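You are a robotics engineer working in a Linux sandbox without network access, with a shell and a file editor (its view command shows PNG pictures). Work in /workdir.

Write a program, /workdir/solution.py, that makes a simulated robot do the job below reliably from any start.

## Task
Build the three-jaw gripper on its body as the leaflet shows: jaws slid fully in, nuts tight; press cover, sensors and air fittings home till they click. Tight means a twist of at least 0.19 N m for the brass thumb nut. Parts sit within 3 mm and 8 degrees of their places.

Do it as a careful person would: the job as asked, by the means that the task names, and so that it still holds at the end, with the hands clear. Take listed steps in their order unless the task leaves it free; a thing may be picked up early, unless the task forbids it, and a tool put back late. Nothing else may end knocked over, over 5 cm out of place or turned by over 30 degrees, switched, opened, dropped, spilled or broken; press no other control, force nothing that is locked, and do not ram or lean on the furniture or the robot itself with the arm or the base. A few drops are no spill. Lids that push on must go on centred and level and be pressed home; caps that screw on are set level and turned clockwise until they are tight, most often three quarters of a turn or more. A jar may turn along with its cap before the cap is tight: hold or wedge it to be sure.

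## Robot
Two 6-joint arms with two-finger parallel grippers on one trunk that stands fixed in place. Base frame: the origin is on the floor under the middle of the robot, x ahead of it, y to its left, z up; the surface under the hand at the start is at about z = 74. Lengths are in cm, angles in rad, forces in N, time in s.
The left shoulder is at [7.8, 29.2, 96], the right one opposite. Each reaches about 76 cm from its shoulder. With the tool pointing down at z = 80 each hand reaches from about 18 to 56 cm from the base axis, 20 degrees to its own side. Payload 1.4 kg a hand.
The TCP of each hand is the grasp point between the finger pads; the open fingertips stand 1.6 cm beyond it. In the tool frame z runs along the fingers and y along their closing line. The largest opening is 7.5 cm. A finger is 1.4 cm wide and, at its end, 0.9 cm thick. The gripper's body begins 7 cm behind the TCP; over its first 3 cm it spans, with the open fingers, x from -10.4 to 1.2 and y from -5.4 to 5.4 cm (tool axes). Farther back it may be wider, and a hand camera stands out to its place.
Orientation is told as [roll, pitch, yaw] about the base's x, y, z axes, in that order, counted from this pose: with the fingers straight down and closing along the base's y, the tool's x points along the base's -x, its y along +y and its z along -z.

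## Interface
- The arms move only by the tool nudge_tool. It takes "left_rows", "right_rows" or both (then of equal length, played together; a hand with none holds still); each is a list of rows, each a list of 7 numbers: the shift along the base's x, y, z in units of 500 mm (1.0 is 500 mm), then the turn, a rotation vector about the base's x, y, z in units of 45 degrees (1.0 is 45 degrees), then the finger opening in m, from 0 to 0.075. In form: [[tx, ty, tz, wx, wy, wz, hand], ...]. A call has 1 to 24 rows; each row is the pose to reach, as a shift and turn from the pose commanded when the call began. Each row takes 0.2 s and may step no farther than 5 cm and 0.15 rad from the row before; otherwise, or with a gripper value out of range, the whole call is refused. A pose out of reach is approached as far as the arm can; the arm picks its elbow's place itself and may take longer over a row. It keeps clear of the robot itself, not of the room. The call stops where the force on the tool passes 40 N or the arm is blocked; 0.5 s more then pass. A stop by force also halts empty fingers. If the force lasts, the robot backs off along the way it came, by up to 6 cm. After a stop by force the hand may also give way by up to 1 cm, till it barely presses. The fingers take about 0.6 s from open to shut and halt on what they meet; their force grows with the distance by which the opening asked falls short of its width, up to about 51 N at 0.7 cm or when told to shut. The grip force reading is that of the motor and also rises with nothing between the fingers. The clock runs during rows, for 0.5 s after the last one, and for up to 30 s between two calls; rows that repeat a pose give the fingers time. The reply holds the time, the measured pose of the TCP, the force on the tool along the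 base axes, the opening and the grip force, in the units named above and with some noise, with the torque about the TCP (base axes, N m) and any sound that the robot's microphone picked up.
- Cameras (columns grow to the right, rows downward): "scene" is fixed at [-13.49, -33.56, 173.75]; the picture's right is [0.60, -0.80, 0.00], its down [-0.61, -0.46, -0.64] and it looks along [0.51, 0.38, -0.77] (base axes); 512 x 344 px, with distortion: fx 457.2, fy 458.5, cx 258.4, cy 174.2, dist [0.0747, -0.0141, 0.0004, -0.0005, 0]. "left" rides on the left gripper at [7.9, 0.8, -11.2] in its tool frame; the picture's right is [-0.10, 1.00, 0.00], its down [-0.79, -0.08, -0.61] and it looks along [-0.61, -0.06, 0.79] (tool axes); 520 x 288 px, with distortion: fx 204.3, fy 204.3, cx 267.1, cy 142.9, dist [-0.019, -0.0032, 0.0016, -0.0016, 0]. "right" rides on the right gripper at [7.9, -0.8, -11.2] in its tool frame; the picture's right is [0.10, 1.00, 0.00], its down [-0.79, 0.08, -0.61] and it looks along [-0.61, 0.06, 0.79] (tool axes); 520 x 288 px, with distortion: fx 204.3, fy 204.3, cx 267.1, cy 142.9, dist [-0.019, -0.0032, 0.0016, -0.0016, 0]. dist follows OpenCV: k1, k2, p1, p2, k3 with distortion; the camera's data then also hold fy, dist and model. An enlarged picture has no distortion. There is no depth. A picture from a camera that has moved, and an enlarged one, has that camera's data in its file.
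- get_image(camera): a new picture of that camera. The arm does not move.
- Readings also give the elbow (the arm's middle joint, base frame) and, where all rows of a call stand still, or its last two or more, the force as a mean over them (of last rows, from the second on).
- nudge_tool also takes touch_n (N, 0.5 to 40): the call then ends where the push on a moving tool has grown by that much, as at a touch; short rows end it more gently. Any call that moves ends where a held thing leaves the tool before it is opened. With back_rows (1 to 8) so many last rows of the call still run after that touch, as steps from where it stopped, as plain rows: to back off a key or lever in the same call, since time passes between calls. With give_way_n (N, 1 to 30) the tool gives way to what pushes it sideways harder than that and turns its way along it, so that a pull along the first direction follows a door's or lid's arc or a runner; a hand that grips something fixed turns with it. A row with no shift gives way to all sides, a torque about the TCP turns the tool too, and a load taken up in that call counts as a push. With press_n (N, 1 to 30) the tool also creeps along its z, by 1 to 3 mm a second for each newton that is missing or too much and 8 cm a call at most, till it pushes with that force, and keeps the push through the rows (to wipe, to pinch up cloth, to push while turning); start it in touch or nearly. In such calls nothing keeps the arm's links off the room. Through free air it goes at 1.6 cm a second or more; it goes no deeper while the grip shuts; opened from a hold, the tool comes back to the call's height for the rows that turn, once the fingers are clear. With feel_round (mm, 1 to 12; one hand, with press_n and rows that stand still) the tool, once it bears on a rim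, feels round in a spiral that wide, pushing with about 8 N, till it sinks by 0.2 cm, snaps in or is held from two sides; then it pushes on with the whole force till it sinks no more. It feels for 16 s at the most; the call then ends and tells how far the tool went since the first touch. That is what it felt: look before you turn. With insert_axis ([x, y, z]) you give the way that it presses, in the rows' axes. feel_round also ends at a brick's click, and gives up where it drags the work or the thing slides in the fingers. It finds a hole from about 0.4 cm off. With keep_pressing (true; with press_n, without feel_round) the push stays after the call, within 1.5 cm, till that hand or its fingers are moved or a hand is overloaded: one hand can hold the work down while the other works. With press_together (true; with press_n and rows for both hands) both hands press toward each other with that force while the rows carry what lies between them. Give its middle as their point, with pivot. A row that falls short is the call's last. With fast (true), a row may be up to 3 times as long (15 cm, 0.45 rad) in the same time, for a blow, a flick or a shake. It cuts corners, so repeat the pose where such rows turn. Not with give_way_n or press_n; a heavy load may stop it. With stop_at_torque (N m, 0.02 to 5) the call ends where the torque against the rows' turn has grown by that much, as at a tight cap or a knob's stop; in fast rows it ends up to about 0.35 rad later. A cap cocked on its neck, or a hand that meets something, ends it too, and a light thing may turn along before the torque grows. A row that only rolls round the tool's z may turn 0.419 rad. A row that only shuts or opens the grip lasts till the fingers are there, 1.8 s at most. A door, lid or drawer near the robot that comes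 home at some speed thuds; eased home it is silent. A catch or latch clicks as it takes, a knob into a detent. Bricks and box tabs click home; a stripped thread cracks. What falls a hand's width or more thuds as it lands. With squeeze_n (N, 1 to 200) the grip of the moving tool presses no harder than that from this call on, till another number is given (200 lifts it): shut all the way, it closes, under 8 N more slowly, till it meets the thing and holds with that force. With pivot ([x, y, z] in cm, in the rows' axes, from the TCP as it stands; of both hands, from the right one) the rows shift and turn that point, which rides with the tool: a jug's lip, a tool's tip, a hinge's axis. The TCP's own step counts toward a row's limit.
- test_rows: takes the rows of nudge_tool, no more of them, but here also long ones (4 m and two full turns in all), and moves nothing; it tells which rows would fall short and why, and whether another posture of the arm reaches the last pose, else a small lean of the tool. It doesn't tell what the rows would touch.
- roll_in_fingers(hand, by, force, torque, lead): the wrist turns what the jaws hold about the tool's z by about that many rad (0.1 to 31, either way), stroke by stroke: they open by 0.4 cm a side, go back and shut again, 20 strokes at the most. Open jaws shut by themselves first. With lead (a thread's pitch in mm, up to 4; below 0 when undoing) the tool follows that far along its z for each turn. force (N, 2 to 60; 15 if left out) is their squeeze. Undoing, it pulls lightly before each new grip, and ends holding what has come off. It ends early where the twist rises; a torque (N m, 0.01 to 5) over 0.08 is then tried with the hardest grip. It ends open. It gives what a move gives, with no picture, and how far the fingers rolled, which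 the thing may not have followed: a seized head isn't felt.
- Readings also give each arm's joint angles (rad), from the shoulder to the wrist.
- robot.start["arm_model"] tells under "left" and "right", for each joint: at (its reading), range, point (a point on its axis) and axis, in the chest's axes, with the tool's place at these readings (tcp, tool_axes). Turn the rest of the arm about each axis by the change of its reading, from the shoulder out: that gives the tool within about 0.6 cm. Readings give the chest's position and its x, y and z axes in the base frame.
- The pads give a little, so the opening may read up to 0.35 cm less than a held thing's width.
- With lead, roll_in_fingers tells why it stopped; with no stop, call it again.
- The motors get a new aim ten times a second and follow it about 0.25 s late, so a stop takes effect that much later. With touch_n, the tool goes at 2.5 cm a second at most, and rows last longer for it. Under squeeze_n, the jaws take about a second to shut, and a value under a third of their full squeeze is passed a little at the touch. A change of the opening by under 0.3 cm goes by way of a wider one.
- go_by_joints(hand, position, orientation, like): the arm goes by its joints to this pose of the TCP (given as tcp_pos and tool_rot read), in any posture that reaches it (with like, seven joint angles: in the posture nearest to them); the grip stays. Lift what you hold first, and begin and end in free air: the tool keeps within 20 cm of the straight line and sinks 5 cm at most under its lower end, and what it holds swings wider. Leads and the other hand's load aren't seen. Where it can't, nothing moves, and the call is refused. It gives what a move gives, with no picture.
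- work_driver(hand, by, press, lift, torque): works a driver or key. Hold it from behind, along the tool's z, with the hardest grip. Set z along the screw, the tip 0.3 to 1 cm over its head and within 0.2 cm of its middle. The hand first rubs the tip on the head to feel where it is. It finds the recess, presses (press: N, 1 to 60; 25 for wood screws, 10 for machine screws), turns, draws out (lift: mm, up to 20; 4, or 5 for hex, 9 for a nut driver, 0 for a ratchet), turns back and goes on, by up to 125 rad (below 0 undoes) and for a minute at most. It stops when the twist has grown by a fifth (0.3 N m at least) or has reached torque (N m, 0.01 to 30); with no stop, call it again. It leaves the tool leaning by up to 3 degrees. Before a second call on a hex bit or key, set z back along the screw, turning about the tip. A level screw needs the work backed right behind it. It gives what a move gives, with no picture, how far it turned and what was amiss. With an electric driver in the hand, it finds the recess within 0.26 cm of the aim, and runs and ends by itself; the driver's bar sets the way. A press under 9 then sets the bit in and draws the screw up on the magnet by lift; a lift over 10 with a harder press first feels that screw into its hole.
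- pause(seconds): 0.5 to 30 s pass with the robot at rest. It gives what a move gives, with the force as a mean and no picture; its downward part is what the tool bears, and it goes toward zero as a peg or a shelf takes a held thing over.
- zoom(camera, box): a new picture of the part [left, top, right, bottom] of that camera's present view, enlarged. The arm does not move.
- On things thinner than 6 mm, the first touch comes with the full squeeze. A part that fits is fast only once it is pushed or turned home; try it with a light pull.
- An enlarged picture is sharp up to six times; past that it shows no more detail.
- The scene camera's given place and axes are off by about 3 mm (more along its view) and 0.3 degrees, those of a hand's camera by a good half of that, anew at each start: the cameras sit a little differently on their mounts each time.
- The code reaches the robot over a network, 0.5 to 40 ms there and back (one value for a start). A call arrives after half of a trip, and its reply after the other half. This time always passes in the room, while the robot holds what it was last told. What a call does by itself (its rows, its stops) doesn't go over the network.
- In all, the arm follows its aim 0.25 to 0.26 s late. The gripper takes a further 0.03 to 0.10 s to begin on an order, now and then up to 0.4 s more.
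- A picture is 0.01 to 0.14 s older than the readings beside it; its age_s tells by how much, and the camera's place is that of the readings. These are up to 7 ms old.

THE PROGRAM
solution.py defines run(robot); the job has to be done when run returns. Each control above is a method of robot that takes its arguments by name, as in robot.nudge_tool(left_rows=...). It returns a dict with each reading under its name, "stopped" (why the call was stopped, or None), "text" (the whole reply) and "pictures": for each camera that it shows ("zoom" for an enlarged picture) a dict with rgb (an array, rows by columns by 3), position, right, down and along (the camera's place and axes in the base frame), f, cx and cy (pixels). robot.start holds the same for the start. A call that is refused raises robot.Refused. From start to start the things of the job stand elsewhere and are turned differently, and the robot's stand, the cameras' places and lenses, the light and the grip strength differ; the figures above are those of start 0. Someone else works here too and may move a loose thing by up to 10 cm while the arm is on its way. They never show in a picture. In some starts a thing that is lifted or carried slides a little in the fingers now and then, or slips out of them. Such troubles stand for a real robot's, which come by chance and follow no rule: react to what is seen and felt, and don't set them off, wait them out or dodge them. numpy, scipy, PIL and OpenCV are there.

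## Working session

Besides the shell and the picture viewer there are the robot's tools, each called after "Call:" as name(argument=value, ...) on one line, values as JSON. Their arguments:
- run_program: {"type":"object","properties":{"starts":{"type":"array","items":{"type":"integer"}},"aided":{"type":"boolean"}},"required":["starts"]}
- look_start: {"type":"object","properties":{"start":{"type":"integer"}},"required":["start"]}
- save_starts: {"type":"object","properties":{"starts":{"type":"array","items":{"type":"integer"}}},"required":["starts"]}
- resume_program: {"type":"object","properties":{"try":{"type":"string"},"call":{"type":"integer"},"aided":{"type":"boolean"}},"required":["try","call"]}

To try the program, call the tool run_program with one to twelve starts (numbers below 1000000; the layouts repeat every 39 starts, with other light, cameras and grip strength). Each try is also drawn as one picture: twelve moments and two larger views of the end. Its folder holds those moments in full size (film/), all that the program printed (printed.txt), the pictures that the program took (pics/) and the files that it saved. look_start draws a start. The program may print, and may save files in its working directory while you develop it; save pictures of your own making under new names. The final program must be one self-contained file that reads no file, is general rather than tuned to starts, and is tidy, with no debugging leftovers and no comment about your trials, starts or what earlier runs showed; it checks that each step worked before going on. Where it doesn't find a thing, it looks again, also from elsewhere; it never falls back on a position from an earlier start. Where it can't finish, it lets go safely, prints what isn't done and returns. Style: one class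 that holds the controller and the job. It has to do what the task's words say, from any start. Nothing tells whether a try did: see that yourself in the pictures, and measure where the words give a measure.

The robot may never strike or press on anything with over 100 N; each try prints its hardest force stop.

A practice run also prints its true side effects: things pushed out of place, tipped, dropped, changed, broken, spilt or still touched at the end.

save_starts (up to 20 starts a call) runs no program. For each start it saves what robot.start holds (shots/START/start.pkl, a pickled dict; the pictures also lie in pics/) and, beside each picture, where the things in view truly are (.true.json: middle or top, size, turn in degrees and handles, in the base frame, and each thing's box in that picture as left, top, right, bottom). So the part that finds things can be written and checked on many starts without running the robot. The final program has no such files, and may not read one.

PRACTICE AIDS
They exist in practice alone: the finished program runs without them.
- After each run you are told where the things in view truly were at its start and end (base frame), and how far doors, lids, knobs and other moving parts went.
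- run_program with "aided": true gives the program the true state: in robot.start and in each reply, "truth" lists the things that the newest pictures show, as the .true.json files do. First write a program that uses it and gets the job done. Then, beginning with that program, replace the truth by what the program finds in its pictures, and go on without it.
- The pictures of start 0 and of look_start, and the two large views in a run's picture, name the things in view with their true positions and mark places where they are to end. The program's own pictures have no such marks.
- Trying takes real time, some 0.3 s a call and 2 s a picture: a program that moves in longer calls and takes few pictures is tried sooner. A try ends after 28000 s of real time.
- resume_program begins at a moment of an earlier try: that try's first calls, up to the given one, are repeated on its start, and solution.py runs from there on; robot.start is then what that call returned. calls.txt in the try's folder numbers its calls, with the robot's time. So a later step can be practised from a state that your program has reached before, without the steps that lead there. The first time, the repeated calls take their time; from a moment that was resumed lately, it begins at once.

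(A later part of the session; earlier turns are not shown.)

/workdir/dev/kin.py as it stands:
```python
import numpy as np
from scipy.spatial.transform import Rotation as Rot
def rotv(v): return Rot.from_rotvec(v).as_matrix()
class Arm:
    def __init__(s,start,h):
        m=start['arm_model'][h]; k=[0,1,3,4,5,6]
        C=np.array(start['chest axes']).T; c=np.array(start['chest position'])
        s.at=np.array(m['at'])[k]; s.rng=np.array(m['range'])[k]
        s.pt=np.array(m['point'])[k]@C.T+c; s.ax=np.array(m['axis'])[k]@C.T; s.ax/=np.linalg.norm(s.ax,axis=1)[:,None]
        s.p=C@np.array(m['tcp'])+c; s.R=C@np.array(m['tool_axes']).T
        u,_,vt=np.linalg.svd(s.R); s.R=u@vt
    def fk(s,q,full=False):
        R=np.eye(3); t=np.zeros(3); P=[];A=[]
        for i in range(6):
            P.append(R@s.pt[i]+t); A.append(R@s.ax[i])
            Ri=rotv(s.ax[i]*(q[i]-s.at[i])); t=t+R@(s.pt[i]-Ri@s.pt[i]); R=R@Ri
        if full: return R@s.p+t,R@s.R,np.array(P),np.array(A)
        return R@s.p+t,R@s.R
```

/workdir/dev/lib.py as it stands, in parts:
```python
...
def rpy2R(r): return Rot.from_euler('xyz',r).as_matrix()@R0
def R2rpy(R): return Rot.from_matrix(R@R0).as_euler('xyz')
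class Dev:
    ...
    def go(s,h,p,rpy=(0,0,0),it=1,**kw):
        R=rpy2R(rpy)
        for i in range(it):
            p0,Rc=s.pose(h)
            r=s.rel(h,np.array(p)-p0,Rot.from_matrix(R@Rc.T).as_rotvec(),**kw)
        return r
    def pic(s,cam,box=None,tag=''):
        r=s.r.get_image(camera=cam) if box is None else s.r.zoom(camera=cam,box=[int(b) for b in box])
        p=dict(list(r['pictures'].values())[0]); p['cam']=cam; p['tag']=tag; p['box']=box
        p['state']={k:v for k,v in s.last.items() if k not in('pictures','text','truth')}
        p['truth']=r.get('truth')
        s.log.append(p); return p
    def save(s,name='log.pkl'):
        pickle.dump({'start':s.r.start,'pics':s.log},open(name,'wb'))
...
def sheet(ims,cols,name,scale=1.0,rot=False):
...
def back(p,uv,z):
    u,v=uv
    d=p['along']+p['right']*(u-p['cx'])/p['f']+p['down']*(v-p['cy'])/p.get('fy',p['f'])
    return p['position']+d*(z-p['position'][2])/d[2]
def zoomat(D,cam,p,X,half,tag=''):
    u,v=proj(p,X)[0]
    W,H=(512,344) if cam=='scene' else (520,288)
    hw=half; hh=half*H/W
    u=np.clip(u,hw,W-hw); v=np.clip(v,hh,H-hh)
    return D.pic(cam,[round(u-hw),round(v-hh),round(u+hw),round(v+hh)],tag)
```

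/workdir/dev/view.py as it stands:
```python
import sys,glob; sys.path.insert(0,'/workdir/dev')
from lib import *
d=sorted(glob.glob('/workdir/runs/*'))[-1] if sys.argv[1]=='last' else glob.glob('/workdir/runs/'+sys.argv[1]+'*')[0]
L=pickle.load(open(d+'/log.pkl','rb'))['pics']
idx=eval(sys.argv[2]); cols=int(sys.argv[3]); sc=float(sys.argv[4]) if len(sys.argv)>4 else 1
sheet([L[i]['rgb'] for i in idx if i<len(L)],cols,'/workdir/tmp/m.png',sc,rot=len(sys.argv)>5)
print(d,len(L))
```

```bash
cd /workdir; cat >> dev/kin.py <<'EOF'
LO=np.array([-2.58,-1.536,0.30,-1.536,0.035,-2.059]); HI=np.array([3.0,2.059,3.054,1.536,3.107,2.059])
def ik(h,p,R):
    """p (N,3), R (N,3,3) -> q (N,6), margin (N,) ; left-arm sign convention for roll"""
    p=np.atleast_2d(p); R=R.reshape(-1,3,3)
    sg=1 if h=='left' else -1
    W=p-R[:,:,2]*16.63-R[:,:,0]*4.4-np.array([6,30*sg,96.02])
    az=np.arctan2(W[:,1],W[:,0]); c,s=np.cos(az),np.sin(az)
    def loc(v): return np.stack([c*v[:,0]+s*v[:,1],-s*v[:,0]+c*v[:,1],v[:,2]],1)
    z=loc(R[:,:,2]); x=loc(R[:,:,0]); W=loc(W)
    lean=np.arcsin(np.clip(z[:,1],-1,1)); pit=np.arctan2(-z[:,0],-z[:,2])
    a5=np.stack([np.cos(pit),0*pit,-np.sin(pit)],1)
    roll=np.arctan2(np.einsum('ij,ij->i',np.cross(-a5,x),-z),np.einsum('ij,ij->i',-a5,x))
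    u=W[:,0]+7.4*np.sin(pit)-2; v=W[:,2]+7.4*np.cos(pit)
    L1,L2=26.4,np.hypot(24.5,6); b=np.arctan2(24.5,6)
    d=np.hypot(u,v); ce=(d*d-L1*L1-L2*L2)/(2*L1*L2)
    e=np.arccos(np.clip(ce,-1,1))
    q1=np.arctan2(u,v)-np.arctan2(L2*np.sin(e),L1+L2*np.cos(e))
    q3=e-b+np.pi/2; q4=pit-q1-(q3-np.pi/2)+np.pi/2
    q=np.stack([-sg*az,q1,q3,q4,np.pi/2+sg*lean,sg*roll],1)
    return q,np.minimum(q-LO,HI-q).min(1),L1+L2-d
EOF
python3 -c "
import sys; sys.path.insert(0,'dev')
from lib import *; from kin import *
np.set_printoptions(precision=3,suppress=True,linewidth=150)
L=pickle.load(open('runs/008_start2/log.pkl','rb'))
for h in ('left','right'):
  a=Arm(L['start'],h)
  for q in ([.3,.5,1.5,1,1.3,.7],[-.3,.9,.7,.4,1.9,-1.7]):
    print(ik(h,*a.fk(q)))
for z in (75,79,83,87):
  print('z',z)
  for pitch in (0,10,20,30,40,50,60,70):
    out=[]
    for yaw in (0,30,60,90,110):
        r=np.arange(10,85,.25); R=np.tile(rpy2R([0,-np.radians(pitch),np.radians(yaw)]),(len(r),1,1))
        q,m,sl=ik('left',np.stack([6+r,30+0*r,z+0*r],1),R)
        ok=r[(m>0.03)&(sl>0.5)]
        out.append((float(ok.min()),float(ok.max())) if len(ok) else None)
    print(pitch,out)
"
```

```text
(array([[0.3  , 0.501, 1.499, 1.   , 1.3  , 0.7  ]]), array([0.536]), array([9.881]))
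(array([[-0.299,  0.902,  0.696,  0.402,  1.9  , -1.7  ]]), array([0.359]), array([1.336]))
(array([[0.3, 0.5, 1.5, 1. , 1.3, 0.7]]), array([0.536]), array([9.902]))
(array([[-0.3  ,  0.902,  0.696,  0.402,  1.9  , -1.7  ]]), array([0.359]), array([1.336]))
z 75
0 [(10.0, 48.5), (10.0, 49.0), (10.0, 50.5), (10.0, 52.75), (11.5, 54.25)]
10 [(10.5, 52.75), (10.5, 52.75), (10.75, 52.75), (10.75, 53.0), (10.75, 53.0)]
20 [(15.0, 57.0), (14.25, 56.5), (12.5, 55.0), (10.25, 52.75), (16.75, 51.25)]
30 [(19.25, 61.25), (17.75, 60.0), (13.25, 56.75), (10.75, 52.25), None]
40 [(23.5, 65.0), (21.0, 63.5), (11.75, 58.5), (19.5, 51.5), None]
50 [(26.75, 68.5), (23.75, 66.5), (13.0, 60.25), (31.5, 50.5), None]
60 [(33.25, 71.25), (25.25, 69.0), (17.25, 61.75), None, None]
70 [(42.75, 73.25), (15.0, 71.0), (22.0, 63.25), None, None]
z 79
0 [(10.0, 48.0), (10.0, 48.75), (10.0, 50.25), (10.0, 52.25), (10.0, 53.75)]
10 [(10.0, 52.25), (10.0, 52.25), (10.0, 52.5), (10.0, 52.5), (10.0, 52.5)]
20 [(12.25, 56.5), (11.5, 56.0), (10.0, 54.5), (10.0, 52.25), (16.75, 51.0)]
30 [(17.5, 60.75), (15.5, 59.75), (10.0, 56.5), (10.75, 52.0), None]
40 [(22.5, 65.0), (19.5, 63.25), (10.0, 58.25), (19.5, 51.25), None]
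50 [(26.75, 68.5), (23.25, 66.5), (13.0, 60.0), (31.5, 50.25), None]
60 [(30.0, 71.5), (26.25, 69.25), (17.25, 61.75), None, None]
70 [(38.75, 73.75), (29.25, 71.5), (22.0, 63.5), None, None]
z 83
0 [(10.0, 47.5), (10.0, 48.0), (10.0, 49.5), (10.0, 51.5), (10.0, 53.25)]
10 [(10.0, 51.5), (10.0, 51.5), (10.0, 51.75), (10.0, 51.75), (10.0, 51.75)]
20 [(10.0, 55.75), (10.0, 55.25), (10.0, 53.75), (10.0, 51.5), (16.75, 49.75)]
30 [(10.0, 60.25), (10.0, 59.0), (10.0, 55.75), (10.75, 51.25), None]
40 [(18.5, 64.5), (10.0, 62.75), (10.0, 57.75), (19.5, 50.75), None]
50 [(25.0, 68.25), (10.0, 66.25), (13.0, 59.5), (31.5, 49.0), None]
60 [(29.5, 71.5), (25.0, 69.25), (17.25, 61.5), None, None]
70 [(32.5, 74.0), (28.5, 71.5), (22.0, 63.5), None, None]
z 87
0 [(10.0, 46.25), (10.0, 47.0), (10.0, 48.5), (10.0, 50.5), (10.0, 52.0)]
10 [(10.0, 50.5), (10.0, 50.5), (10.0, 50.5), (10.0, 50.5), (10.0, 50.25)]
20 [(10.0, 54.75), (10.0, 54.25), (10.0, 52.75), (10.0, 50.5), (16.75, 47.75)]
30 [(10.0, 59.25), (10.0, 58.0), (10.0, 54.75), (10.75, 50.0), None]
40 [(10.75, 63.5), (10.0, 61.75), (10.0, 56.75), (19.5, 48.75), None]
50 [(15.25, 67.75), (10.0, 65.5), (13.0, 58.75), (31.5, 46.75), None]
60 [(27.0, 71.25), (12.5, 68.75), (17.25, 60.75), None, None]
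70 [(31.75, 74.0), (15.0, 71.5), (22.0, 63.0), None, None]
```

```bash
cd /workdir; python3 -c "
import sys,json; sys.path.insert(0,'dev')
from lib import *
p={k:np.array(v) for k,v in json.load(open('runs/004_start2/pics/008_zoom.json')).items()}
for uv in [(249,253),(283,228),(317,203),(349,179)]: print(back(p,uv,77.2))
print(back(p,(172,110),79))
for uv in [(231,322),(394,199),(5,205)]: print(back(p,uv,75))
"

```

```text
[40.7306409  14.11263328 77.2       ]
[40.72557536 11.57647746 77.2       ]
[40.72035335  8.96198072 77.2       ]
[40.73921916  6.39459852 77.2       ]
[49.54505072  9.26564243 79.        ]
[39.87761139 16.47142752 75.        ]
[39.81061245  3.81089669 75.        ]
[54.38840792 16.39423645 75.        ]
```

```bash
cd /workdir; cat >> dev/lib.py <<'EOF'
def toolR(az,pitch):
    """tool turned by az about the vertical, fingers leaning outward by pitch (degrees)"""
    return Rot.from_euler('z',az,degrees=True).as_matrix()@rpy2R([0,-np.radians(pitch),0])
EOF
cat > solution.py <<'EOF'
import sys; sys.path.insert(0,'/workdir/dev')
from lib import *
from kin import *
def run(robot):
    D=Dev(robot)
    B=np.array([47.5,10.2,77])
    sc=robot.start['pictures']['scene']
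    D.go('left',[30,45,98])
    zoomat(D,'scene',sc,B,45,'body')
    for h,views in (('left',[(0,0,(-1,0,9)),(-25,0,(-3,1,8)),(-25,25,(0,0,7)),(-25,50,(0,0,6)),(-80,10,(0,0,8)),(-110,0,(0,0,8)),(-80,45,(0,0,6)),(30,10,(0,0,8)),(70,0,(0,0,8)),(30,45,(0,0,6)),(-25,-20,(-8,3,9)),(-25,10,(-4,2,16))]),
                    ('right',[(42,30,(-2,-2,8)),(42,50,(0,0,6)),(0,45,(-1,0,7)),(85,45,(0,-2,7))])):
        for az,pitch,d in views:
            R=toolR(az,pitch); P=B+d
            q,m,sl=ik(h,P,R)
            print(h,az,pitch,q,m,sl)
            if m[0]<0.02 or sl[0]<0.3: continue
            D.go(h,P,R2rpy(R))
            p=D.pic(h,tag='body')
            zoomat(D,h,p,B,130,'body')
        D.go(h,[30,45 if h=='left' else -45,98])
    D.save()
EOF
```

```text
(no output)
```

Call:
run_program(starts=[2])

```text
start 2: the program ran to its end; ended at 39 s after 49 calls; force stops 0; side effects: none; picture: runs/009_start2/film.png
truly, at the start (base frame, cm): red buffer ring middle [34.1, 47.8, 74.6], turned 9.0 degrees; steel piston middle [62.5, 9.9, 75.7], turned -40.0 degrees; dark steel jaw middle [64.1, 44.7, 76.9], turned -179.0 degrees; blue stepped block middle [45.1, 57.4, 75.1], turned -135.0 degrees; green grip sleeve middle [38.0, -9.9, 75.1], turned 60.0 degrees; dark steel jaw middle [47.4, 41.9, 76.9], turned -153.0 degrees; blue stepped block middle [39.7, 37.4, 75.1], turned -118.0 degrees; green grip sleeve middle [38.1, -15.3, 75.1], turned -133.0 degrees; dark steel jaw middle [65.2, 37.3, 76.9], turned 178.0 degrees; blue stepped block middle [32.6, 31.6, 75.1], turned 90.0 degrees; green grip sleeve middle [29.1, 9.4, 75.1], turned -58.0 degrees; black round cover middle [35.2, 23.5, 74.7], turned 83.0 degrees; brass thumb nut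 middle [30.9, 15.0, 74.7], turned -55.0 degrees; brass thumb nut middle [63.1, -7.0, 74.7], turned 3.0 degrees; brass thumb nut middle [33.0, -31.0, 74.7], turned 136.0 degrees; orange sensor middle [60.5, 1.1, 76.7], turned -155.0 degrees
truly, at the end (base frame, cm): red buffer ring middle [34.1, 47.8, 74.6], turned 9.0 degrees; steel piston middle [62.5, 9.9, 75.7], turned -40.0 degrees; dark steel jaw middle [64.1, 44.7, 76.9], turned -179.0 degrees; blue stepped block middle [45.1, 57.4, 75.1], turned -135.0 degrees; green grip sleeve middle [38.0, -9.9, 75.1], turned 60.0 degrees; dark steel jaw middle [47.4, 41.9, 76.9], turned -153.0 degrees; blue stepped block middle [39.7, 37.4, 75.1], turned -118.0 degrees; green grip sleeve middle [38.1, -15.3, 75.1], turned -133.0 degrees; dark steel jaw middle [65.2, 37.3, 76.9], turned 178.0 degrees; blue stepped block middle [32.6, 31.6, 75.1], turned 90.0 degrees; green grip sleeve middle [29.1, 9.4, 75.1], turned -58.0 degrees; black round cover middle [35.2, 23.5, 74.7], turned 83.0 degrees; brass thumb nut middle [30.9, 15.0, 74.7], turned -55.0 degrees; brass thumb nut middle [63.1, -7.0, 74.7], turned 3.0 degrees; brass thumb nut middle [33.0, -31.0, 74.7], turned 136.0 degrees; orange sensor middle [60.5, 1.1, 76.7], turned -155.0 degrees
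left 0 0 [[0.41532759 0.97560665 0.86674778 1.29923823 1.57079633 0.41532759]] [0.23676177] [2.51144663]
left -25 0 [[0.45258437 0.87811325 1.0860514  1.17742801 1.57079633 0.01625205]] [0.35857199] [4.54631715]
left -25 25 [[0.44579276 0.59383008 1.63613533 0.47531207 1.57479443 0.00857412]] [1.06068793] [12.0655386]
left -25 50 [[ 0.44759473  0.42808461  2.19008985 -0.3492152   1.57942376  0.00723952]] [0.86391015] [22.63617866]
left -80 10 [[ 0.47029217  0.81720537  1.17652207  1.04227652  1.43156646 -0.91860197]] [0.49372348] [5.55204275]
left -110 0 [[ 0.53927116  0.84719749  1.14188551  1.15250965  1.57079633 -1.38059102]] [0.38349035] [5.15575935]
left -80 45 [[ 0.27495366  0.60582277  1.74957213  0.37630545  0.88036462 -0.97208425]] [0.84536462] [14.00848863]
left 30 10 [[0.41971825 0.81706754 1.17669122 1.04467869 1.71183337 0.93602415]] [0.49132131] [5.55401208]
left 70 0 [[0.34932974 0.80839813 1.2111577  1.12203683 1.57079633 1.57106021]] [0.41396317] [5.96212141]
left 30 45 [[0.61694385 0.6127515  1.73582688 0.39785279 2.26876281 0.99510867]] [0.83823719] [13.76650124]
left -25 -20 [[0.45892099 1.0361729  0.86989164 1.58451197 1.56307112 0.02122684]] [-0.04851197] [2.53650294]
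left -25 10 [[0.44294604 0.57945141 1.25853954 1.12907252 1.57194478 0.00651325]] [0.40692748] [6.54524905]
right 42 30 [[0.77184944 0.86318765 1.15415308 0.6009793  1.59019825 0.03361566]] [0.85415308] [5.29452836]
right 42 50 [[ 0.77703178  0.78023389  1.57053591 -0.08136508  1.60449281  0.02828918]] [1.27053591] [10.99953514]
right 0 45 [[0.90074335 0.92491269 1.15709963 0.50384274 2.15822475 0.72861591]] [0.85709963] [5.32811887]
right 85 45 [[ 0.62801461  0.8780766   1.24816939  0.43488419  1.00770686 -0.68317899]] [0.94816939] [6.41545148]
```

```bash
cd /workdir; python3 dev/view.py last "range(2,34,2)" 3 1 r
```

```text
/workdir/runs/009_start2 31
```

View /workdir/tmp/m.png

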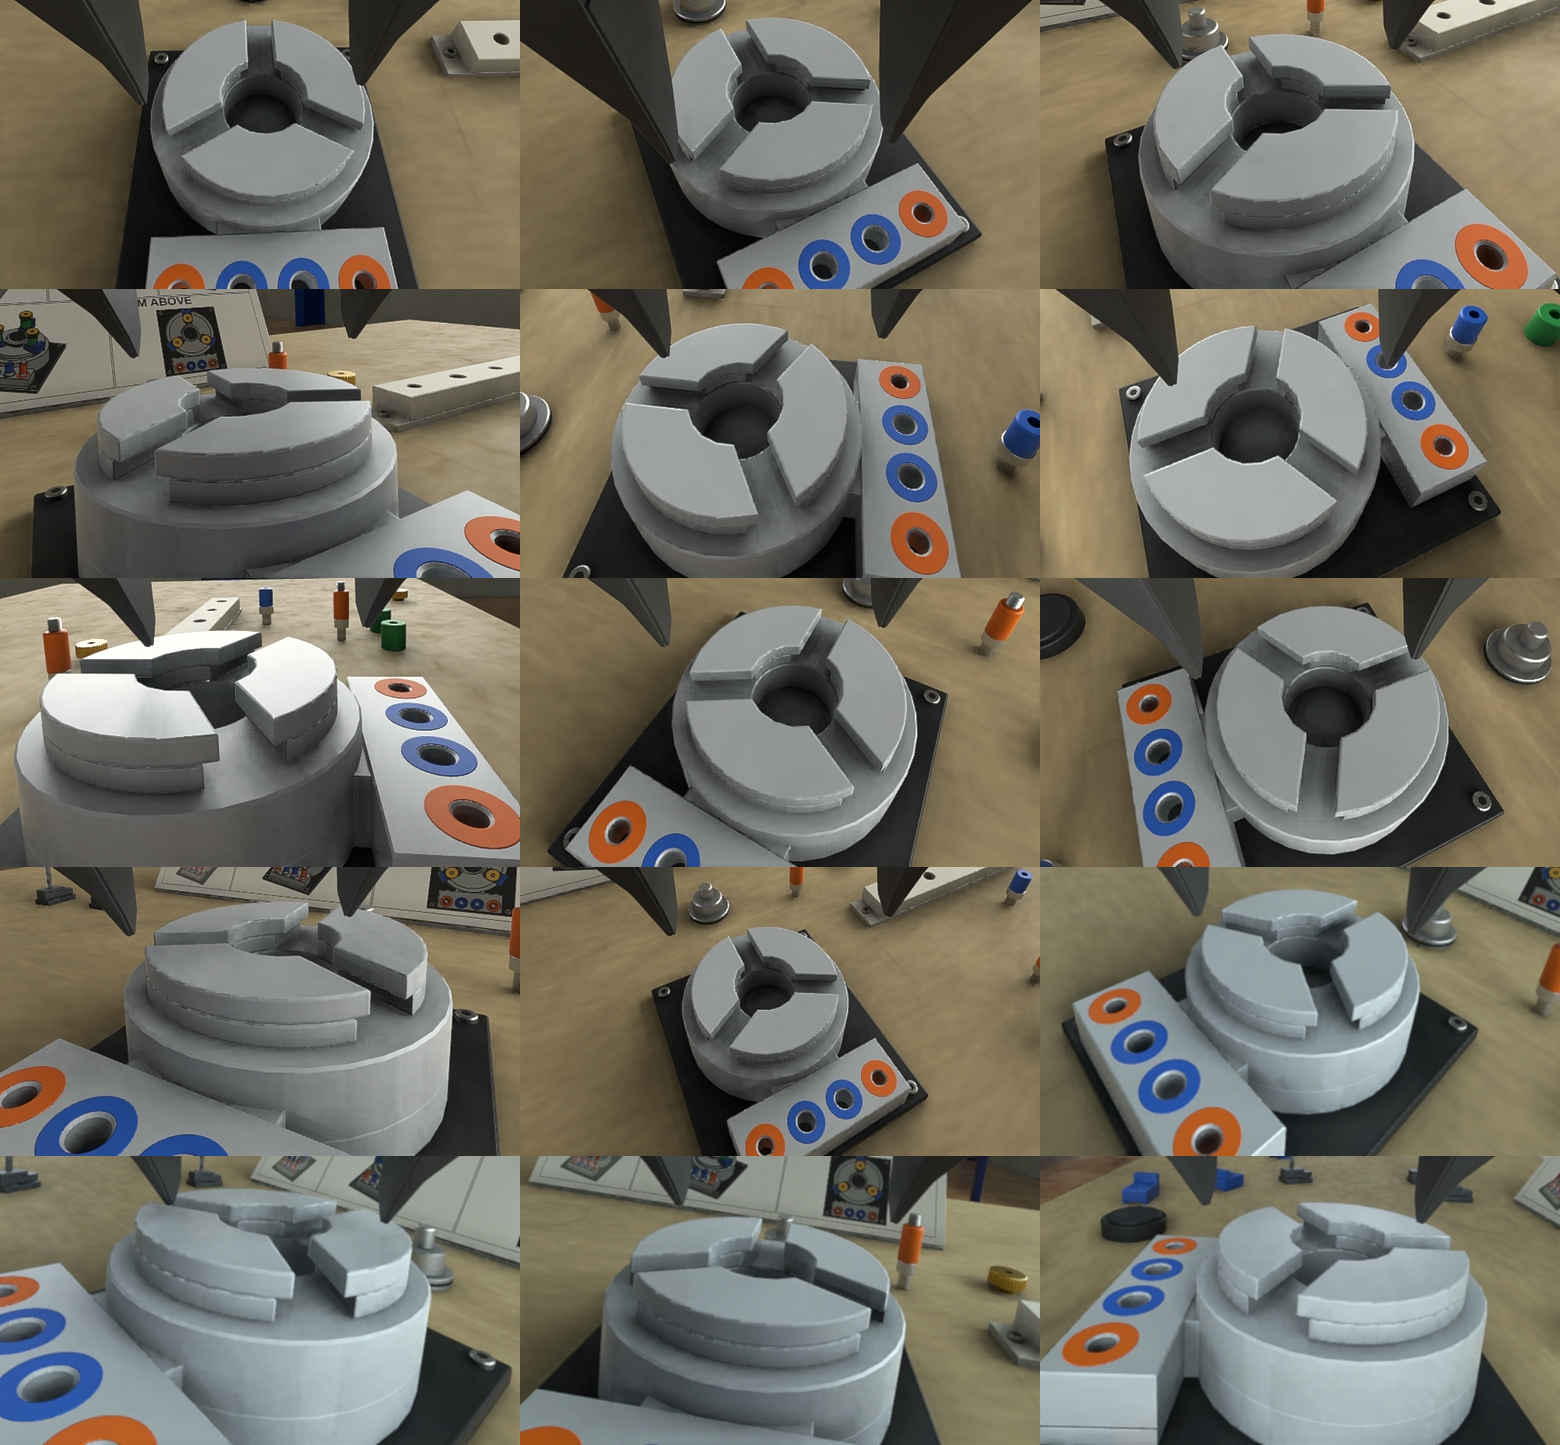

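```bash
cd /workdir; cat > dev/vis.py <<'EOF'
import numpy as np, cv2
from types import SimpleNamespace as Rec
from scipy.spatial.transform import Rotation as Rot
def pose(p=(0,0,0),w=(0,0,0)):
    T=np.eye(4); T[:3,:3]=Rot.from_rotvec(np.array(w,float)).as_matrix(); T[:3,3]=p; return T
def apply(T,X): return np.asarray(X,float)@T[:3,:3].T+T[:3,3]
def inv(T):
    I=np.eye(4); I[:3,:3]=T[:3,:3].T; I[:3,3]=-T[:3,:3].T@T[:3,3]; return I
def twist(T): return np.r_[T[:3,3],Rot.from_matrix(T[:3,:3]).as_rotvec()]
def loft(rings,tube=False):
    rings=np.asarray(rings,float); a,b=rings.shape[:2]
    i,j=np.meshgrid(np.arange(a if tube else a-1),np.arange(b),indexing='ij')
    p,q,r,s=[(ii%a*b+jj%b).ravel() for ii,jj in((i,j),(i,j+1),(i+1,j+1),(i+1,j))]
    T=[np.c_[p,q,r],np.c_[p,r,s]]
    if not tube:
        k=np.arange(1,b-1); T+=[np.c_[0*k,k+1,k],np.c_[0*k,k,k+1]+(a-1)*b]
    V,T=rings.reshape(-1,3),np.vstack(T)
    if np.linalg.det(V[T]).sum()<0: T=T[:,::-1]
    return V,T
def lathe(profile,at=(0,0,0),n=32,tube=False):
    a=np.arange(n)*2*np.pi/n
    return loft(np.array([np.c_[r*np.cos(a),r*np.sin(a),0*a+z] for r,z in profile])+at,tube)
def box(x0,x1,y0,y1,z0,z1):
    return loft([[(x0,y0,z),(x1,y0,z),(x1,y1,z),(x0,y1,z)] for z in(z0,z1)])
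def sector(r0,r1,gap,z0,z1,k,n=12):
    def arc(r,z):
        a=np.linspace(np.arcsin(gap/r),2*np.pi/3-np.arcsin(gap/r),n)+k*2*np.pi/3
        return np.c_[r*np.cos(a),r*np.sin(a),0*a+z]
    return loft(np.stack([arc(r0,z0),arc(r1,z0),arc(r1,z1),arc(r0,z1)],1))
def verts(solids): return np.vstack([v for v,_ in solids])
def mesh(solids):
    off=np.cumsum([0]+[len(v) for v,_ in solids])
    V=verts(solids); T=np.vstack([t+o for (_,t),o in zip(solids,off)])
    N=np.cross(V[T[:,1]]-V[T[:,0]],V[T[:,2]]-V[T[:,0]]); N/=np.linalg.norm(N,axis=1)[:,None]+1e-12
    E=np.sort(np.vstack([T[:,[0,1]],T[:,[1,2]],T[:,[2,0]]]),1); F=np.tile(np.arange(len(T)),3)
    o=np.lexsort(E.T); E,F=E[o][::2],F[o].reshape(-1,2)
    bend=(N[F[:,0]]*N[F[:,1]]).sum(1)
    k=bend<0.99999
    return Rec(V=V,T=T,N=N,E=E[k],F=F[k],crease=bend[k]<0.9,solid=np.searchsorted(off,E[k,0],'right')-1)
def view(p):
    T=np.eye(4); T[:3,:3]=np.array([p['right'],p['down'],p['along']]).T; T[:3,3]=p['position']
    u,_,vt=np.linalg.svd(T[:3,:3]); T[:3,:3]=u@vt
    K=np.array([[p['f'],0,p['cx']],[0,p.get('fy',p['f']),p['cy']],[0,0,1.]])
    rgb=p['rgb']
    if 'dist' in p: rgb=cv2.undistort(rgb,K,np.array(p['dist'],float))
    return Rec(T=T,K=K,rgb=rgb,img=rgb.astype(np.float32))
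def pix(K,X): return X[...,:2]/X[...,2:]*K[[0,1],[0,1]]+K[:2,2]
def facing(m,T):
    V=apply(T,m.V)
    return V,((m.N@T[:3,:3].T)*V[m.T[:,0]]).sum(1)<0
def hidden(X,tris,tol=0.04):
    """which camera-frame points lie behind one of the triangles"""
    out=np.zeros(len(X),bool)
    if not len(tris) or not len(X): return out
    det=np.linalg.det(tris); tris=tris[np.abs(det)>1e-7]
    W=np.linalg.inv(tris).astype(np.float32)
    Y=(X*(1-tol/np.linalg.norm(X,axis=1))[:,None]).astype(np.float32)
    a,b,c=[Y@W[:,:,i].T for i in range(3)]
    return ((a>0)&(b>0)&(c>0)&(a+b+c>1)).any(1)
def front_tris(items):
    out=[np.zeros((0,3,3))]
    for m,T in items:
        V,f=facing(m,T); out.append(V[m.T[f]])
    return np.vstack(out)
def samples(m,T,v,tris,step=5,rim_only=False):
    V,f=facing(m,T); f0,f1=f[m.F[:,0]],f[m.F[:,1]]
    e=np.flatnonzero(((f0!=f1)|(m.crease&f0&f1&(not rim_only)))&(V[m.E,2].min(1)>1))
    ends=pix(v.K,V[m.E[e]]); L=np.minimum(np.linalg.norm(ends[:,1]-ends[:,0],axis=1),1500)
    cum=np.cumsum(L); s=np.arange(step/2,cum[-1],step) if len(e) else np.zeros(0)
    k=np.searchsorted(cum,s); t=(1-(cum[k]-s)/L[k])[:,None]; e=e[k]
    X=V[m.E[e,0]]*(1-t)+V[m.E[e,1]]*t; uv=pix(v.K,X)
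    d=(ends[k,1]-ends[k,0]); d/=np.linalg.norm(d,axis=1)[:,None]
    h,w=v.img.shape[:2]
    ok=(uv[:,0]>3)&(uv[:,0]<w-4)&(uv[:,1]>3)&(uv[:,1]<h-4)
    ok[ok]=~hidden(X[ok],tris)
    return Rec(e=e[ok],t=t[ok],uv=uv[ok],n=np.c_[-d[ok,1],d[ok,0]],X=(m.V[m.E[e,0]]*(1-t)+m.V[m.E[e,1]]*t)[ok],rim=(f0!=f1)[e[ok]])
def search(v,s,reach,spread=None):
    """offset along the normal of the edge nearest and strongest, with its strength"""
    r=np.arange(-reach-1,reach+1.01,0.5); tn=np.c_[s.n[:,1],-s.n[:,0]]
    prof=0
    for a in(-1.5,0,1.5):
        P=((s.uv+a*tn)[:,None]+r[None,:,None]*s.n[:,None]).astype(np.float32)
        prof=prof+cv2.remap(v.img,P[...,0],P[...,1],cv2.INTER_CUBIC,borderMode=cv2.BORDER_REPLICATE)/3
    g=np.linalg.norm(prof[:,2:]-prof[:,:-2],axis=2); r=r[1:-1]
    a,b,c=g[:,:-2],g[:,1:-1],g[:,2:]
    score=np.where((b>=a)&(b>c),b/(b+25),0)*np.exp(-0.5*(r[1:-1]/(spread or reach*0.6))**2)
    k=score.argmax(1); i=np.arange(len(k)); a,b,c=a[i,k],b[i,k],c[i,k]
    off=r[1:-1][k]+0.25*(a-c)/np.minimum(a-2*b+c,-1e-6)
    w=np.where(score[i,k]>0,b*b/(b*b+12**2),0)
    return np.where(w>0,off,0),w
def jac(K,T,s):
    X=apply(T,s.X); g=np.c_[s.n*K[[0,1],[0,1]],-(s.n*(pix(K,X)-K[:2,2])).sum(1)]/X[:,2:]
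    g=g@T[:3,:3]
    return np.c_[g,np.cross(s.X,g)]
def track(v,m,T,reaches=(16,10,6,4,3,2),others=(),sig=(2,2,2,.1,.1,.1),step=5):
    T0=T.copy(); P=np.diag(1/np.array(sig,float)**2)
    for reach in reaches:
        s=samples(m,T,v,front_tris([(m,T),*others]),step)
        if len(s.e)<8: return T,0,None
        off,w=search(v,s,reach); aim=s.uv+off[:,None]*s.n; c=max(reach*0.3,0.5)
        for _ in range(4):
            r=((aim-pix(v.K,apply(T,s.X)))*s.n).sum(1); J=jac(v.K,T,s); ww=w/(1+(r/c)**2)**2/(c*c*4)
            H=(J.T*ww)@J
            d=np.linalg.solve(H+P,J.T@(ww*r)-P@twist(inv(T0)@T)); T=T@pose(d[:3],d[3:])
    return T,float((w*(np.abs(r)<1)).mean()),H
def draw(v,items,scale=2,others=()):
    im=cv2.resize(v.rgb,None,fx=scale,fy=scale,interpolation=cv2.INTER_CUBIC)
    tris=front_tris([*items,*others])
    for m,T in items:
        for u in samples(m,T,v,tris,2.0).uv:
            x,y=np.round((u+.5)*scale-.5).astype(int); im[y,x]=(255,0,255); im[y,min(x+1,im.shape[1]-1)]=(255,255,0)
    return im
EOF
cat > dev/bodyfit.py <<'EOF'
import sys; sys.path.insert(0,'/workdir/dev')
from lib import *; from vis import *
np.set_printoptions(precision=3,suppress=True,linewidth=170)
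P0=dict(px0=-9.7,px1=6.9,py=7.2,pz=.8,R=5.8,zl=4.2,rb=2.1,zb=1.4,Rs=5.1,ri=2.3,g0=1.15,g1=.8,zm=4.85,zt=5.5,mx0=-9.4,mx1=-6.0,my=5.2,mz=3.2,qx=-7.8,q1=1.3,q2=3.9,rr=1.05,rh=.5)
def body(P):
    P=Rec(**P)
    S=[box(P.px0,P.px1,-P.py,P.py,0,P.pz),lathe([(P.R,P.pz),(P.R,P.zl),(P.rb,P.zl),(P.rb,P.zb)],n=48),box(P.mx0,P.mx1,-P.my,P.my,P.pz,P.mz)]
    for k in range(3): S+=[sector(P.ri,P.Rs,P.g0,P.zl,P.zm,k),sector(P.ri,P.Rs,P.g1,P.zm,P.zt,k)]
    for y in(-P.q2,-P.q1,P.q1,P.q2): S.append(lathe([(P.rr,P.mz),(P.rr,P.mz+.01),(P.rh,P.mz+.01),(P.rh,P.mz)],(P.qx,y,0),tube=True))
    return S
def blobs(v):
    hsv=cv2.cvtColor(v.rgb,cv2.COLOR_RGB2HSV); out=[]
    for name,mask in(('o',(hsv[...,0]>4)&(hsv[...,0]<15)&(hsv[...,1]>150)),('b',(hsv[...,0]>100)&(hsv[...,0]<120)&(hsv[...,1]>110))):
        n,l,st,c=cv2.connectedComponentsWithStats(mask.astype(np.uint8))
        out+=[(name,c[i],st[i,4]) for i in range(1,n) if st[i,4]>30]
    return out
if __name__=='__main__':
    L=pickle.load(open('runs/009_start2/log.pkl','rb'))['pics']
    m=mesh(body(P0)); B=pose((48.5,10.25,74))
    ims=[]
    for p in [L[0]]+L[2::2]:
        v=view(p); ims.append(draw(v,[(m,inv(v.T)@B)],1))
    sheet(ims[:15],3,'tmp/m.png')
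EOF
python3 dev/bodyfit.py
```

```text
(no output)
```

View /workdir/tmp/m.png

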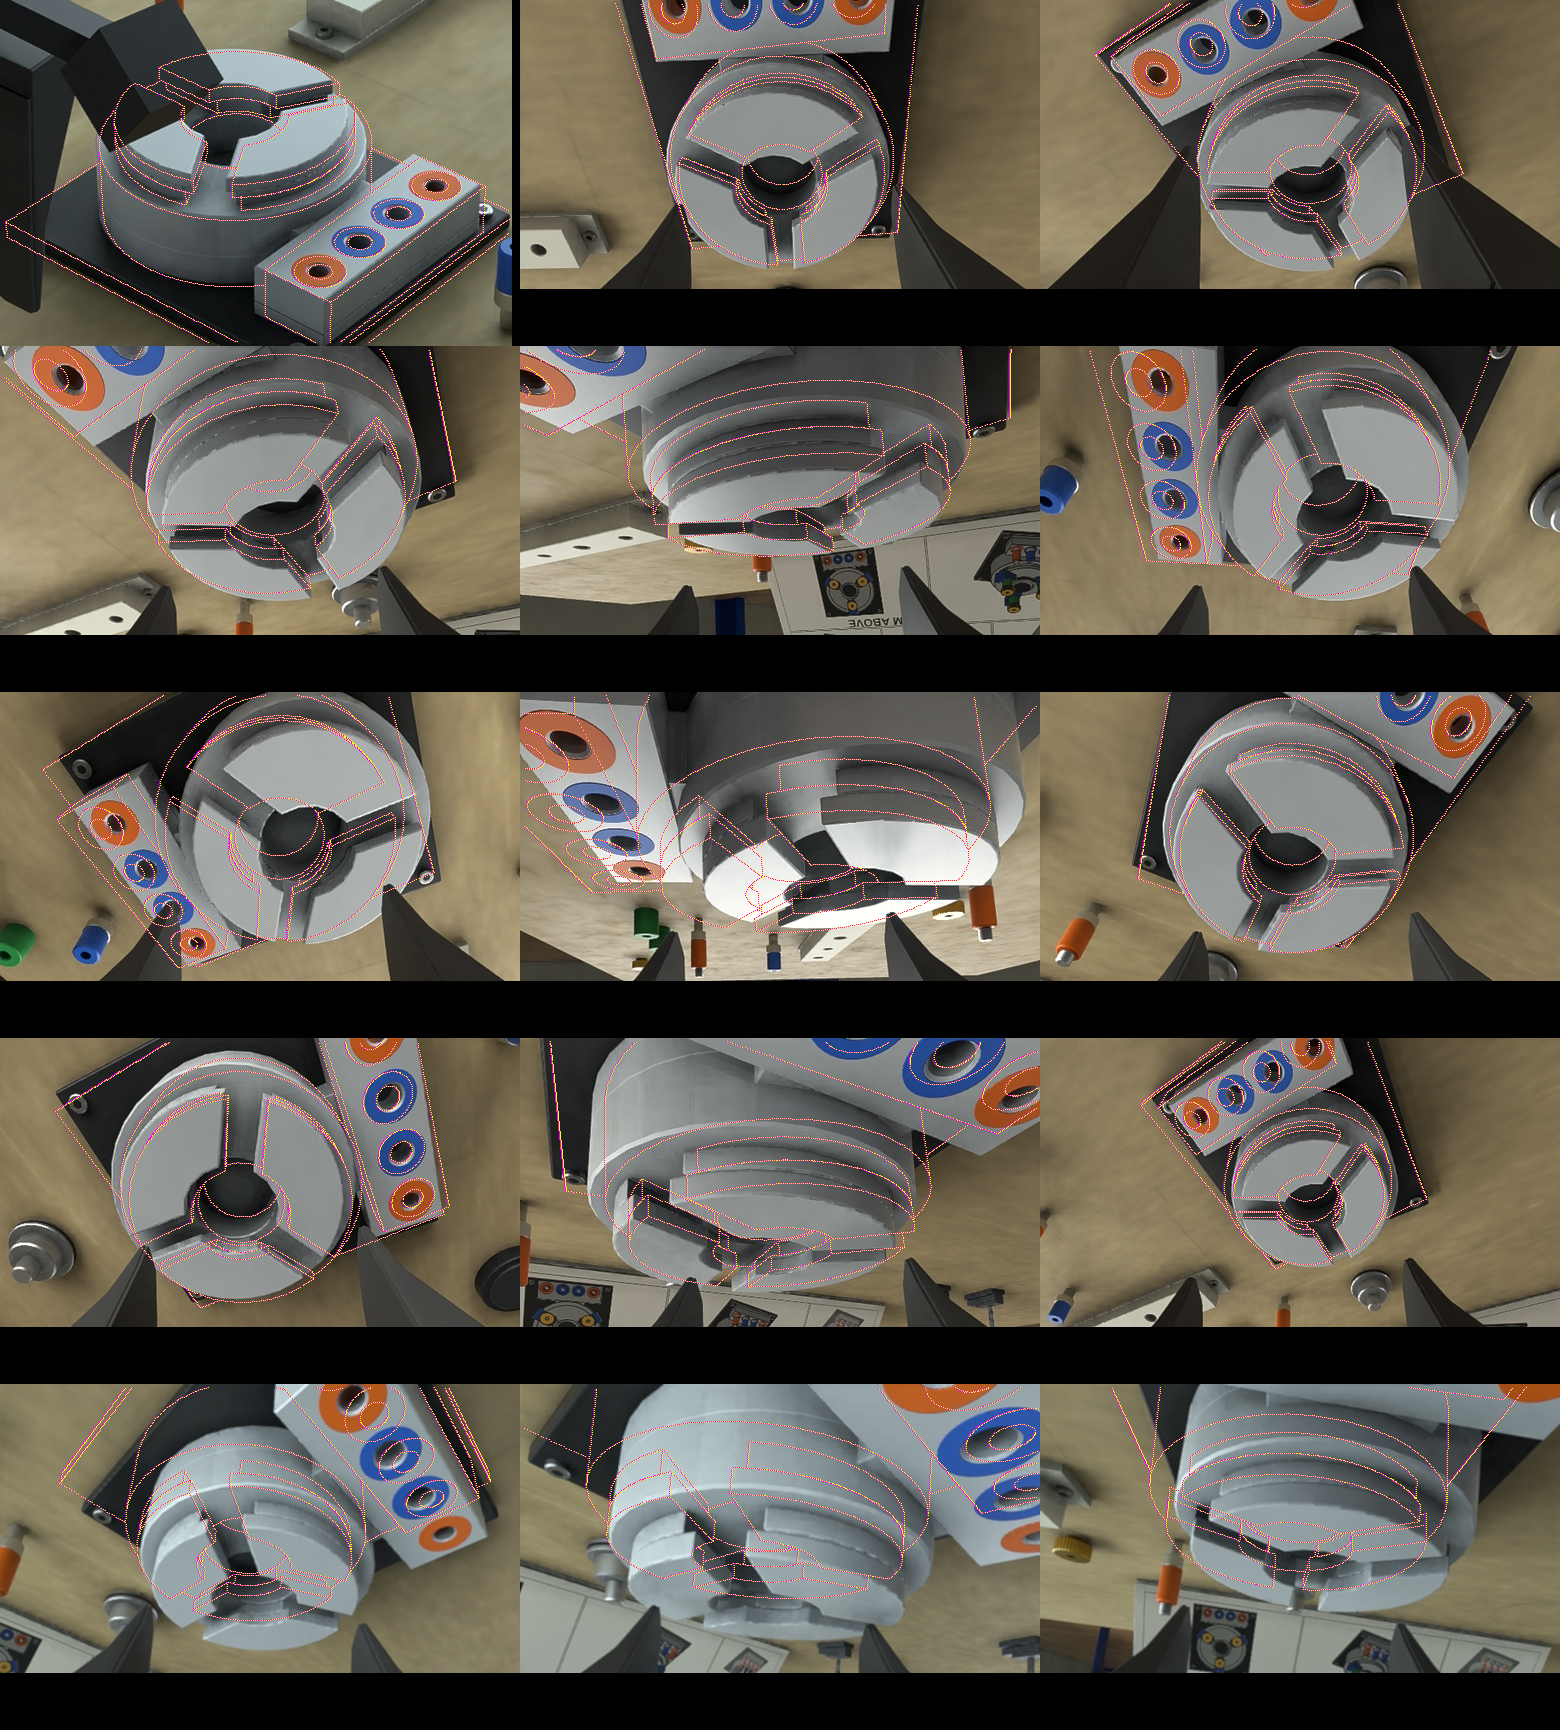

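```bash
cd /workdir; cat >> dev/vis.py <<'EOF'
def edge_maps(v,shrink):
    """edge strength of a shrunk picture for eight directions of the normal"""
    im=cv2.GaussianBlur(cv2.resize(v.img,None,fx=1/shrink,fy=1/shrink,interpolation=cv2.INTER_AREA),(0,0),0.7)
    gx,gy=cv2.Sobel(im,cv2.CV_32F,1,0,scale=.25),cv2.Sobel(im,cv2.CV_32F,0,1,scale=.25)
    xx,xy,yy=(gx*gx).sum(2),(gx*gy).sum(2),(gy*gy).sum(2)
    e=xx+yy; ang=0.5*np.arctan2(2*xy,xx-yy); e=e/(e+18**2)
    return np.array([e*np.cos(ang-k*np.pi/8)**8 for k in range(8)],np.float32)
def shifts(maps,shrink,uv,n,reach):
    """mean edge strength under the outline for each shift of it in the picture"""
    r=int(reach/shrink); pad=np.pad(maps,((0,0),(r,r+1),(r,r+1)),constant_values=0.08)
    k=np.round(np.arctan2(n[:,1],n[:,0])/(np.pi/8)).astype(int)%8
    x,y=np.round((uv+.5)/shrink-.5).astype(int).T
    acc=np.zeros((2*r+1,2*r+1),np.float32)
    for kk,xx,yy in zip(k,x,y): acc+=pad[kk,yy:yy+2*r+1,xx:xx+2*r+1]
    return acc/max(len(k),1),r
def coarse(v,m,T,reach,others=(),shrink=3,turns=(0,),scales=(1,),top=3):
    s=samples(m,T,v,front_tris([(m,T),*others]),6); maps=edge_maps(v,shrink); out=[]
    c=apply(T,s.X).mean(0); d=c/np.linalg.norm(c); h,w=v.img.shape[:2]
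    for a in turns:
      for sc in scales:
        T1=pose(c*(sc-1))@pose(w=d*a)@T; uv=pix(v.K,apply(T1,s.X)); ok=(uv[:,0]>0)&(uv[:,0]<w-2)&(uv[:,1]>0)&(uv[:,1]<h-2)
        acc,r=shifts(maps,shrink,uv[ok],s.n[ok],reach)
        y,x=np.unravel_index(acc.argmax(),acc.shape)
        e=np.linalg.solve(v.K,np.r_[pix(v.K,c)+(np.array([x,y])-r)*shrink,1])
        out.append((acc.max(),pose((e*c[2]-c)*sc)@T1))
    out.sort(key=lambda o:-o[0]); return out[:top]
EOF
cat > dev/bodyfit2.py <<'EOF'
from bodyfit import *
import time
def bundle(build,P,views,Ts,free,reach,fixed_pose=(),others=None,skip=None):
    m=mesh(build(P)); D=[]
    V0=verts(build(P))
    for k in free:
        Q=dict(P); Q[k]+=1e-3; D.append((verts(build(Q))-V0)/1e-3)
    n=len(free); H=np.zeros((n+6*len(views),)*2); g=np.zeros(len(H)); rs=[]
    for i,(v,T) in enumerate(zip(views,Ts)):
        s=samples(m,T,v,front_tris([(m,T)]+(others[i] if others else [])),3); off,w=search(v,s,reach)
        J=jac(v.K,T,s); Jp=np.stack([((d[m.E[s.e,0]]*(1-s.t)+d[m.E[s.e,1]]*s.t)*J[:,:3]).sum(1) for d in D],1)
        c=max(.6,reach*.3); w=w/(1+(off/c)**2)**2
        idx=np.r_[np.arange(n),n+6*i+np.arange(6)]; JJ=np.c_[Jp,J]
        H[np.ix_(idx,idx)]+=(JJ.T*w)@JJ; g[idx]+=JJ.T@(w*off); rs.append((np.abs(off)<1).mean())
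        lam=np.array([30,30,30,3000,3000,3000.])
        if i in fixed_pose: lam=np.array([1,1,1,1e9,1e9,1])
        H[idx[n:],idx[n:]]+=lam
    H[np.arange(n),np.arange(n)]+=30
    d=np.linalg.solve(H,g)*1.5
    P=dict(P)
    for k,x in zip(free,d): P[k]+=x
    return P,[T@pose(d[n+6*i:n+6*i+3],d[n+6*i+3:n+6*i+6]) for i,T in enumerate(Ts)],np.array(rs)
if __name__=='__main__':
    L=pickle.load(open('runs/009_start2/log.pkl','rb'))['pics']
    P=dict(P0); P.update(py=6.9,R=5.65,my=5.3,zl=4.4,zm=5.05,zt=5.7)
    B=pose((48.5,10.25,74))
    views=[view(p) for p in [L[0]]+L[2::2]]
    for rnd in range(2):
        m=mesh(body(P)); Ts=[]
        for v in views:
            t=time.time()
            c=coarse(v,m,inv(v.T)@B,70,turns=(-.08,-.04,0,.04,.08),scales=(.95,1,1.05))
            r=[track(v,m,T,(10,7,5,3,2),sig=(1,1,1,.05,.05,.05)) for _,T in c]
            T,q,_=max(r,key=lambda x:x[1]); Ts.append(T); print(round(c[0][0],2),[round(x[1],2) for x in r],round(time.time()-t,2))
        free=[k for k in P if k not in('q2','pz')]
        for reach in (8,8,6,6,5,5,4,4,3,3,2,2,2,2):
            P,Ts,rs=bundle(body,P,views,Ts,free,reach)
        print({k:round(float(x),3) for k,x in P.items()},rs)
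    m=mesh(body(P))
    sheet([draw(v,[(m,T)],1) for v,T in zip(views,Ts)][:15],3,'tmp/m.png')
    pickle.dump((P,Ts),open('tmp/body.pkl','wb'))
    for v,T in zip(views,Ts): print(twist(v.T@T))
EOF
python3 dev/bodyfit2.py
```

```text
0.52 [0.43, 0.43, 0.32] 0.58
0.54 [0.36, 0.36, 0.48] 0.44
0.54 [0.45, 0.45, 0.43] 0.46
0.46 [0.41, 0.48, 0.44] 0.45
0.43 [0.5, 0.48, 0.43] 0.46
0.55 [0.43, 0.46, 0.38] 0.5
0.49 [0.42, 0.4, 0.44] 0.5
0.43 [0.39, 0.35, 0.45] 0.6
0.58 [0.46, 0.46, 0.43] 0.48
0.62 [0.46, 0.46, 0.49] 0.51
0.48 [0.45, 0.42, 0.45] 0.51
0.61 [0.51, 0.47, 0.51] 0.44
0.58 [0.37, 0.34, 0.38] 0.52
0.44 [0.24, 0.24, 0.22] 0.52
0.45 [0.32, 0.35, 0.37] 0.47
0.5 [0.26, 0.4, 0.38] 0.5
{'px0': -9.756, 'px1': 6.55, 'py': 7.122, 'pz': 0.8, 'R': 5.777, 'zl': 4.273, 'rb': 2.09, 'zb': 1.41, 'Rs': 4.988, 'ri': 2.135, 'g0': 1.136, 'g1': 0.747, 'zm': 4.921, 'zt': 5.642, 'mx0': -9.353, 'mx1': -5.847, 'my': 5.262, 'mz': 3.245, 'qx': -7.987, 'q1': 1.3, 'q2': 3.9, 'rr': 1.099, 'rh': 0.507} [0.878 0.913 0.886 0.881 0.916 0.89  0.931 0.888 0.914 0.92  0.904 0.931 0.854 0.711 0.824 0.846]
0.55 [0.68, 0.68, 0.69] 0.8
0.66 [0.79, 0.79, 0.5] 0.48
0.61 [0.74, 0.75, 0.77] 0.57
0.58 [0.75, 0.74, 0.74] 0.51
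0.53 [0.78, 0.78, 0.76] 0.48
0.6 [0.76, 0.76, 0.75] 0.54
0.55 [0.81, 0.81, 0.81] 0.53
0.45 [0.77, 0.77, 0.39] 0.61
0.65 [0.81, 0.81, 0.57] 0.48
0.67 [0.85, 0.85, 0.85] 0.57
0.56 [0.78, 0.78, 0.44] 0.53
0.67 [0.84, 0.84, 0.84] 0.35
0.6 [0.72, 0.72, 0.72] 0.55
0.46 [0.27, 0.52, 0.21] 0.49
0.5 [0.64, 0.65, 0.64] 0.43
0.53 [0.72, 0.72, 0.71] 0.46
{'px0': -9.758, 'px1': 6.547, 'py': 7.122, 'pz': 0.8, 'R': 5.778, 'zl': 4.274, 'rb': 2.086, 'zb': 1.415, 'Rs': 4.99, 'ri': 2.137, 'g0': 1.133, 'g1': 0.747, 'zm': 4.917, 'zt': 5.64, 'mx0': -9.357, 'mx1': -5.847, 'my': 5.263, 'mz': 3.24, 'qx': -7.991, 'q1': 1.301, 'q2': 3.9, 'rr': 1.101, 'rh': 0.506} [0.886 0.905 0.885 0.868 0.903 0.881 0.925 0.885 0.91  0.921 0.902 0.931 0.853 0.854 0.835 0.848]
[48.925 10.059 73.828  0.006 -0.005 -0.001]
[48.626 10.161 74.203  0.033  0.012 -0.054]
[48.937 10.023 74.439  0.028  0.007 -0.058]
[49.281 10.43  74.083  0.039 -0.009 -0.036]
[49.301 10.323 73.831  0.046 -0.011 -0.015]
[49.476 10.129 74.184  0.028 -0.002 -0.052]
[49.564  9.881 74.353  0.028  0.002 -0.056]
[49.842 10.208 73.813  0.024 -0.02  -0.027]
[48.494 10.124 74.095  0.042  0.015 -0.049]
[48.602  9.861 74.119  0.023  0.013 -0.05 ]
[48.595  9.911 74.138  0.043  0.017 -0.037]
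[48.919 10.711 74.123  0.038  0.006 -0.045]
[48.704 11.515 75.245  0.05  -0.018  0.008]
[48.733 11.391 75.459  0.062 -0.034  0.011]
[48.268 11.517 74.907  0.059 -0.01   0.005]
[48.998 10.911 75.262  0.05  -0.024  0.008]
```

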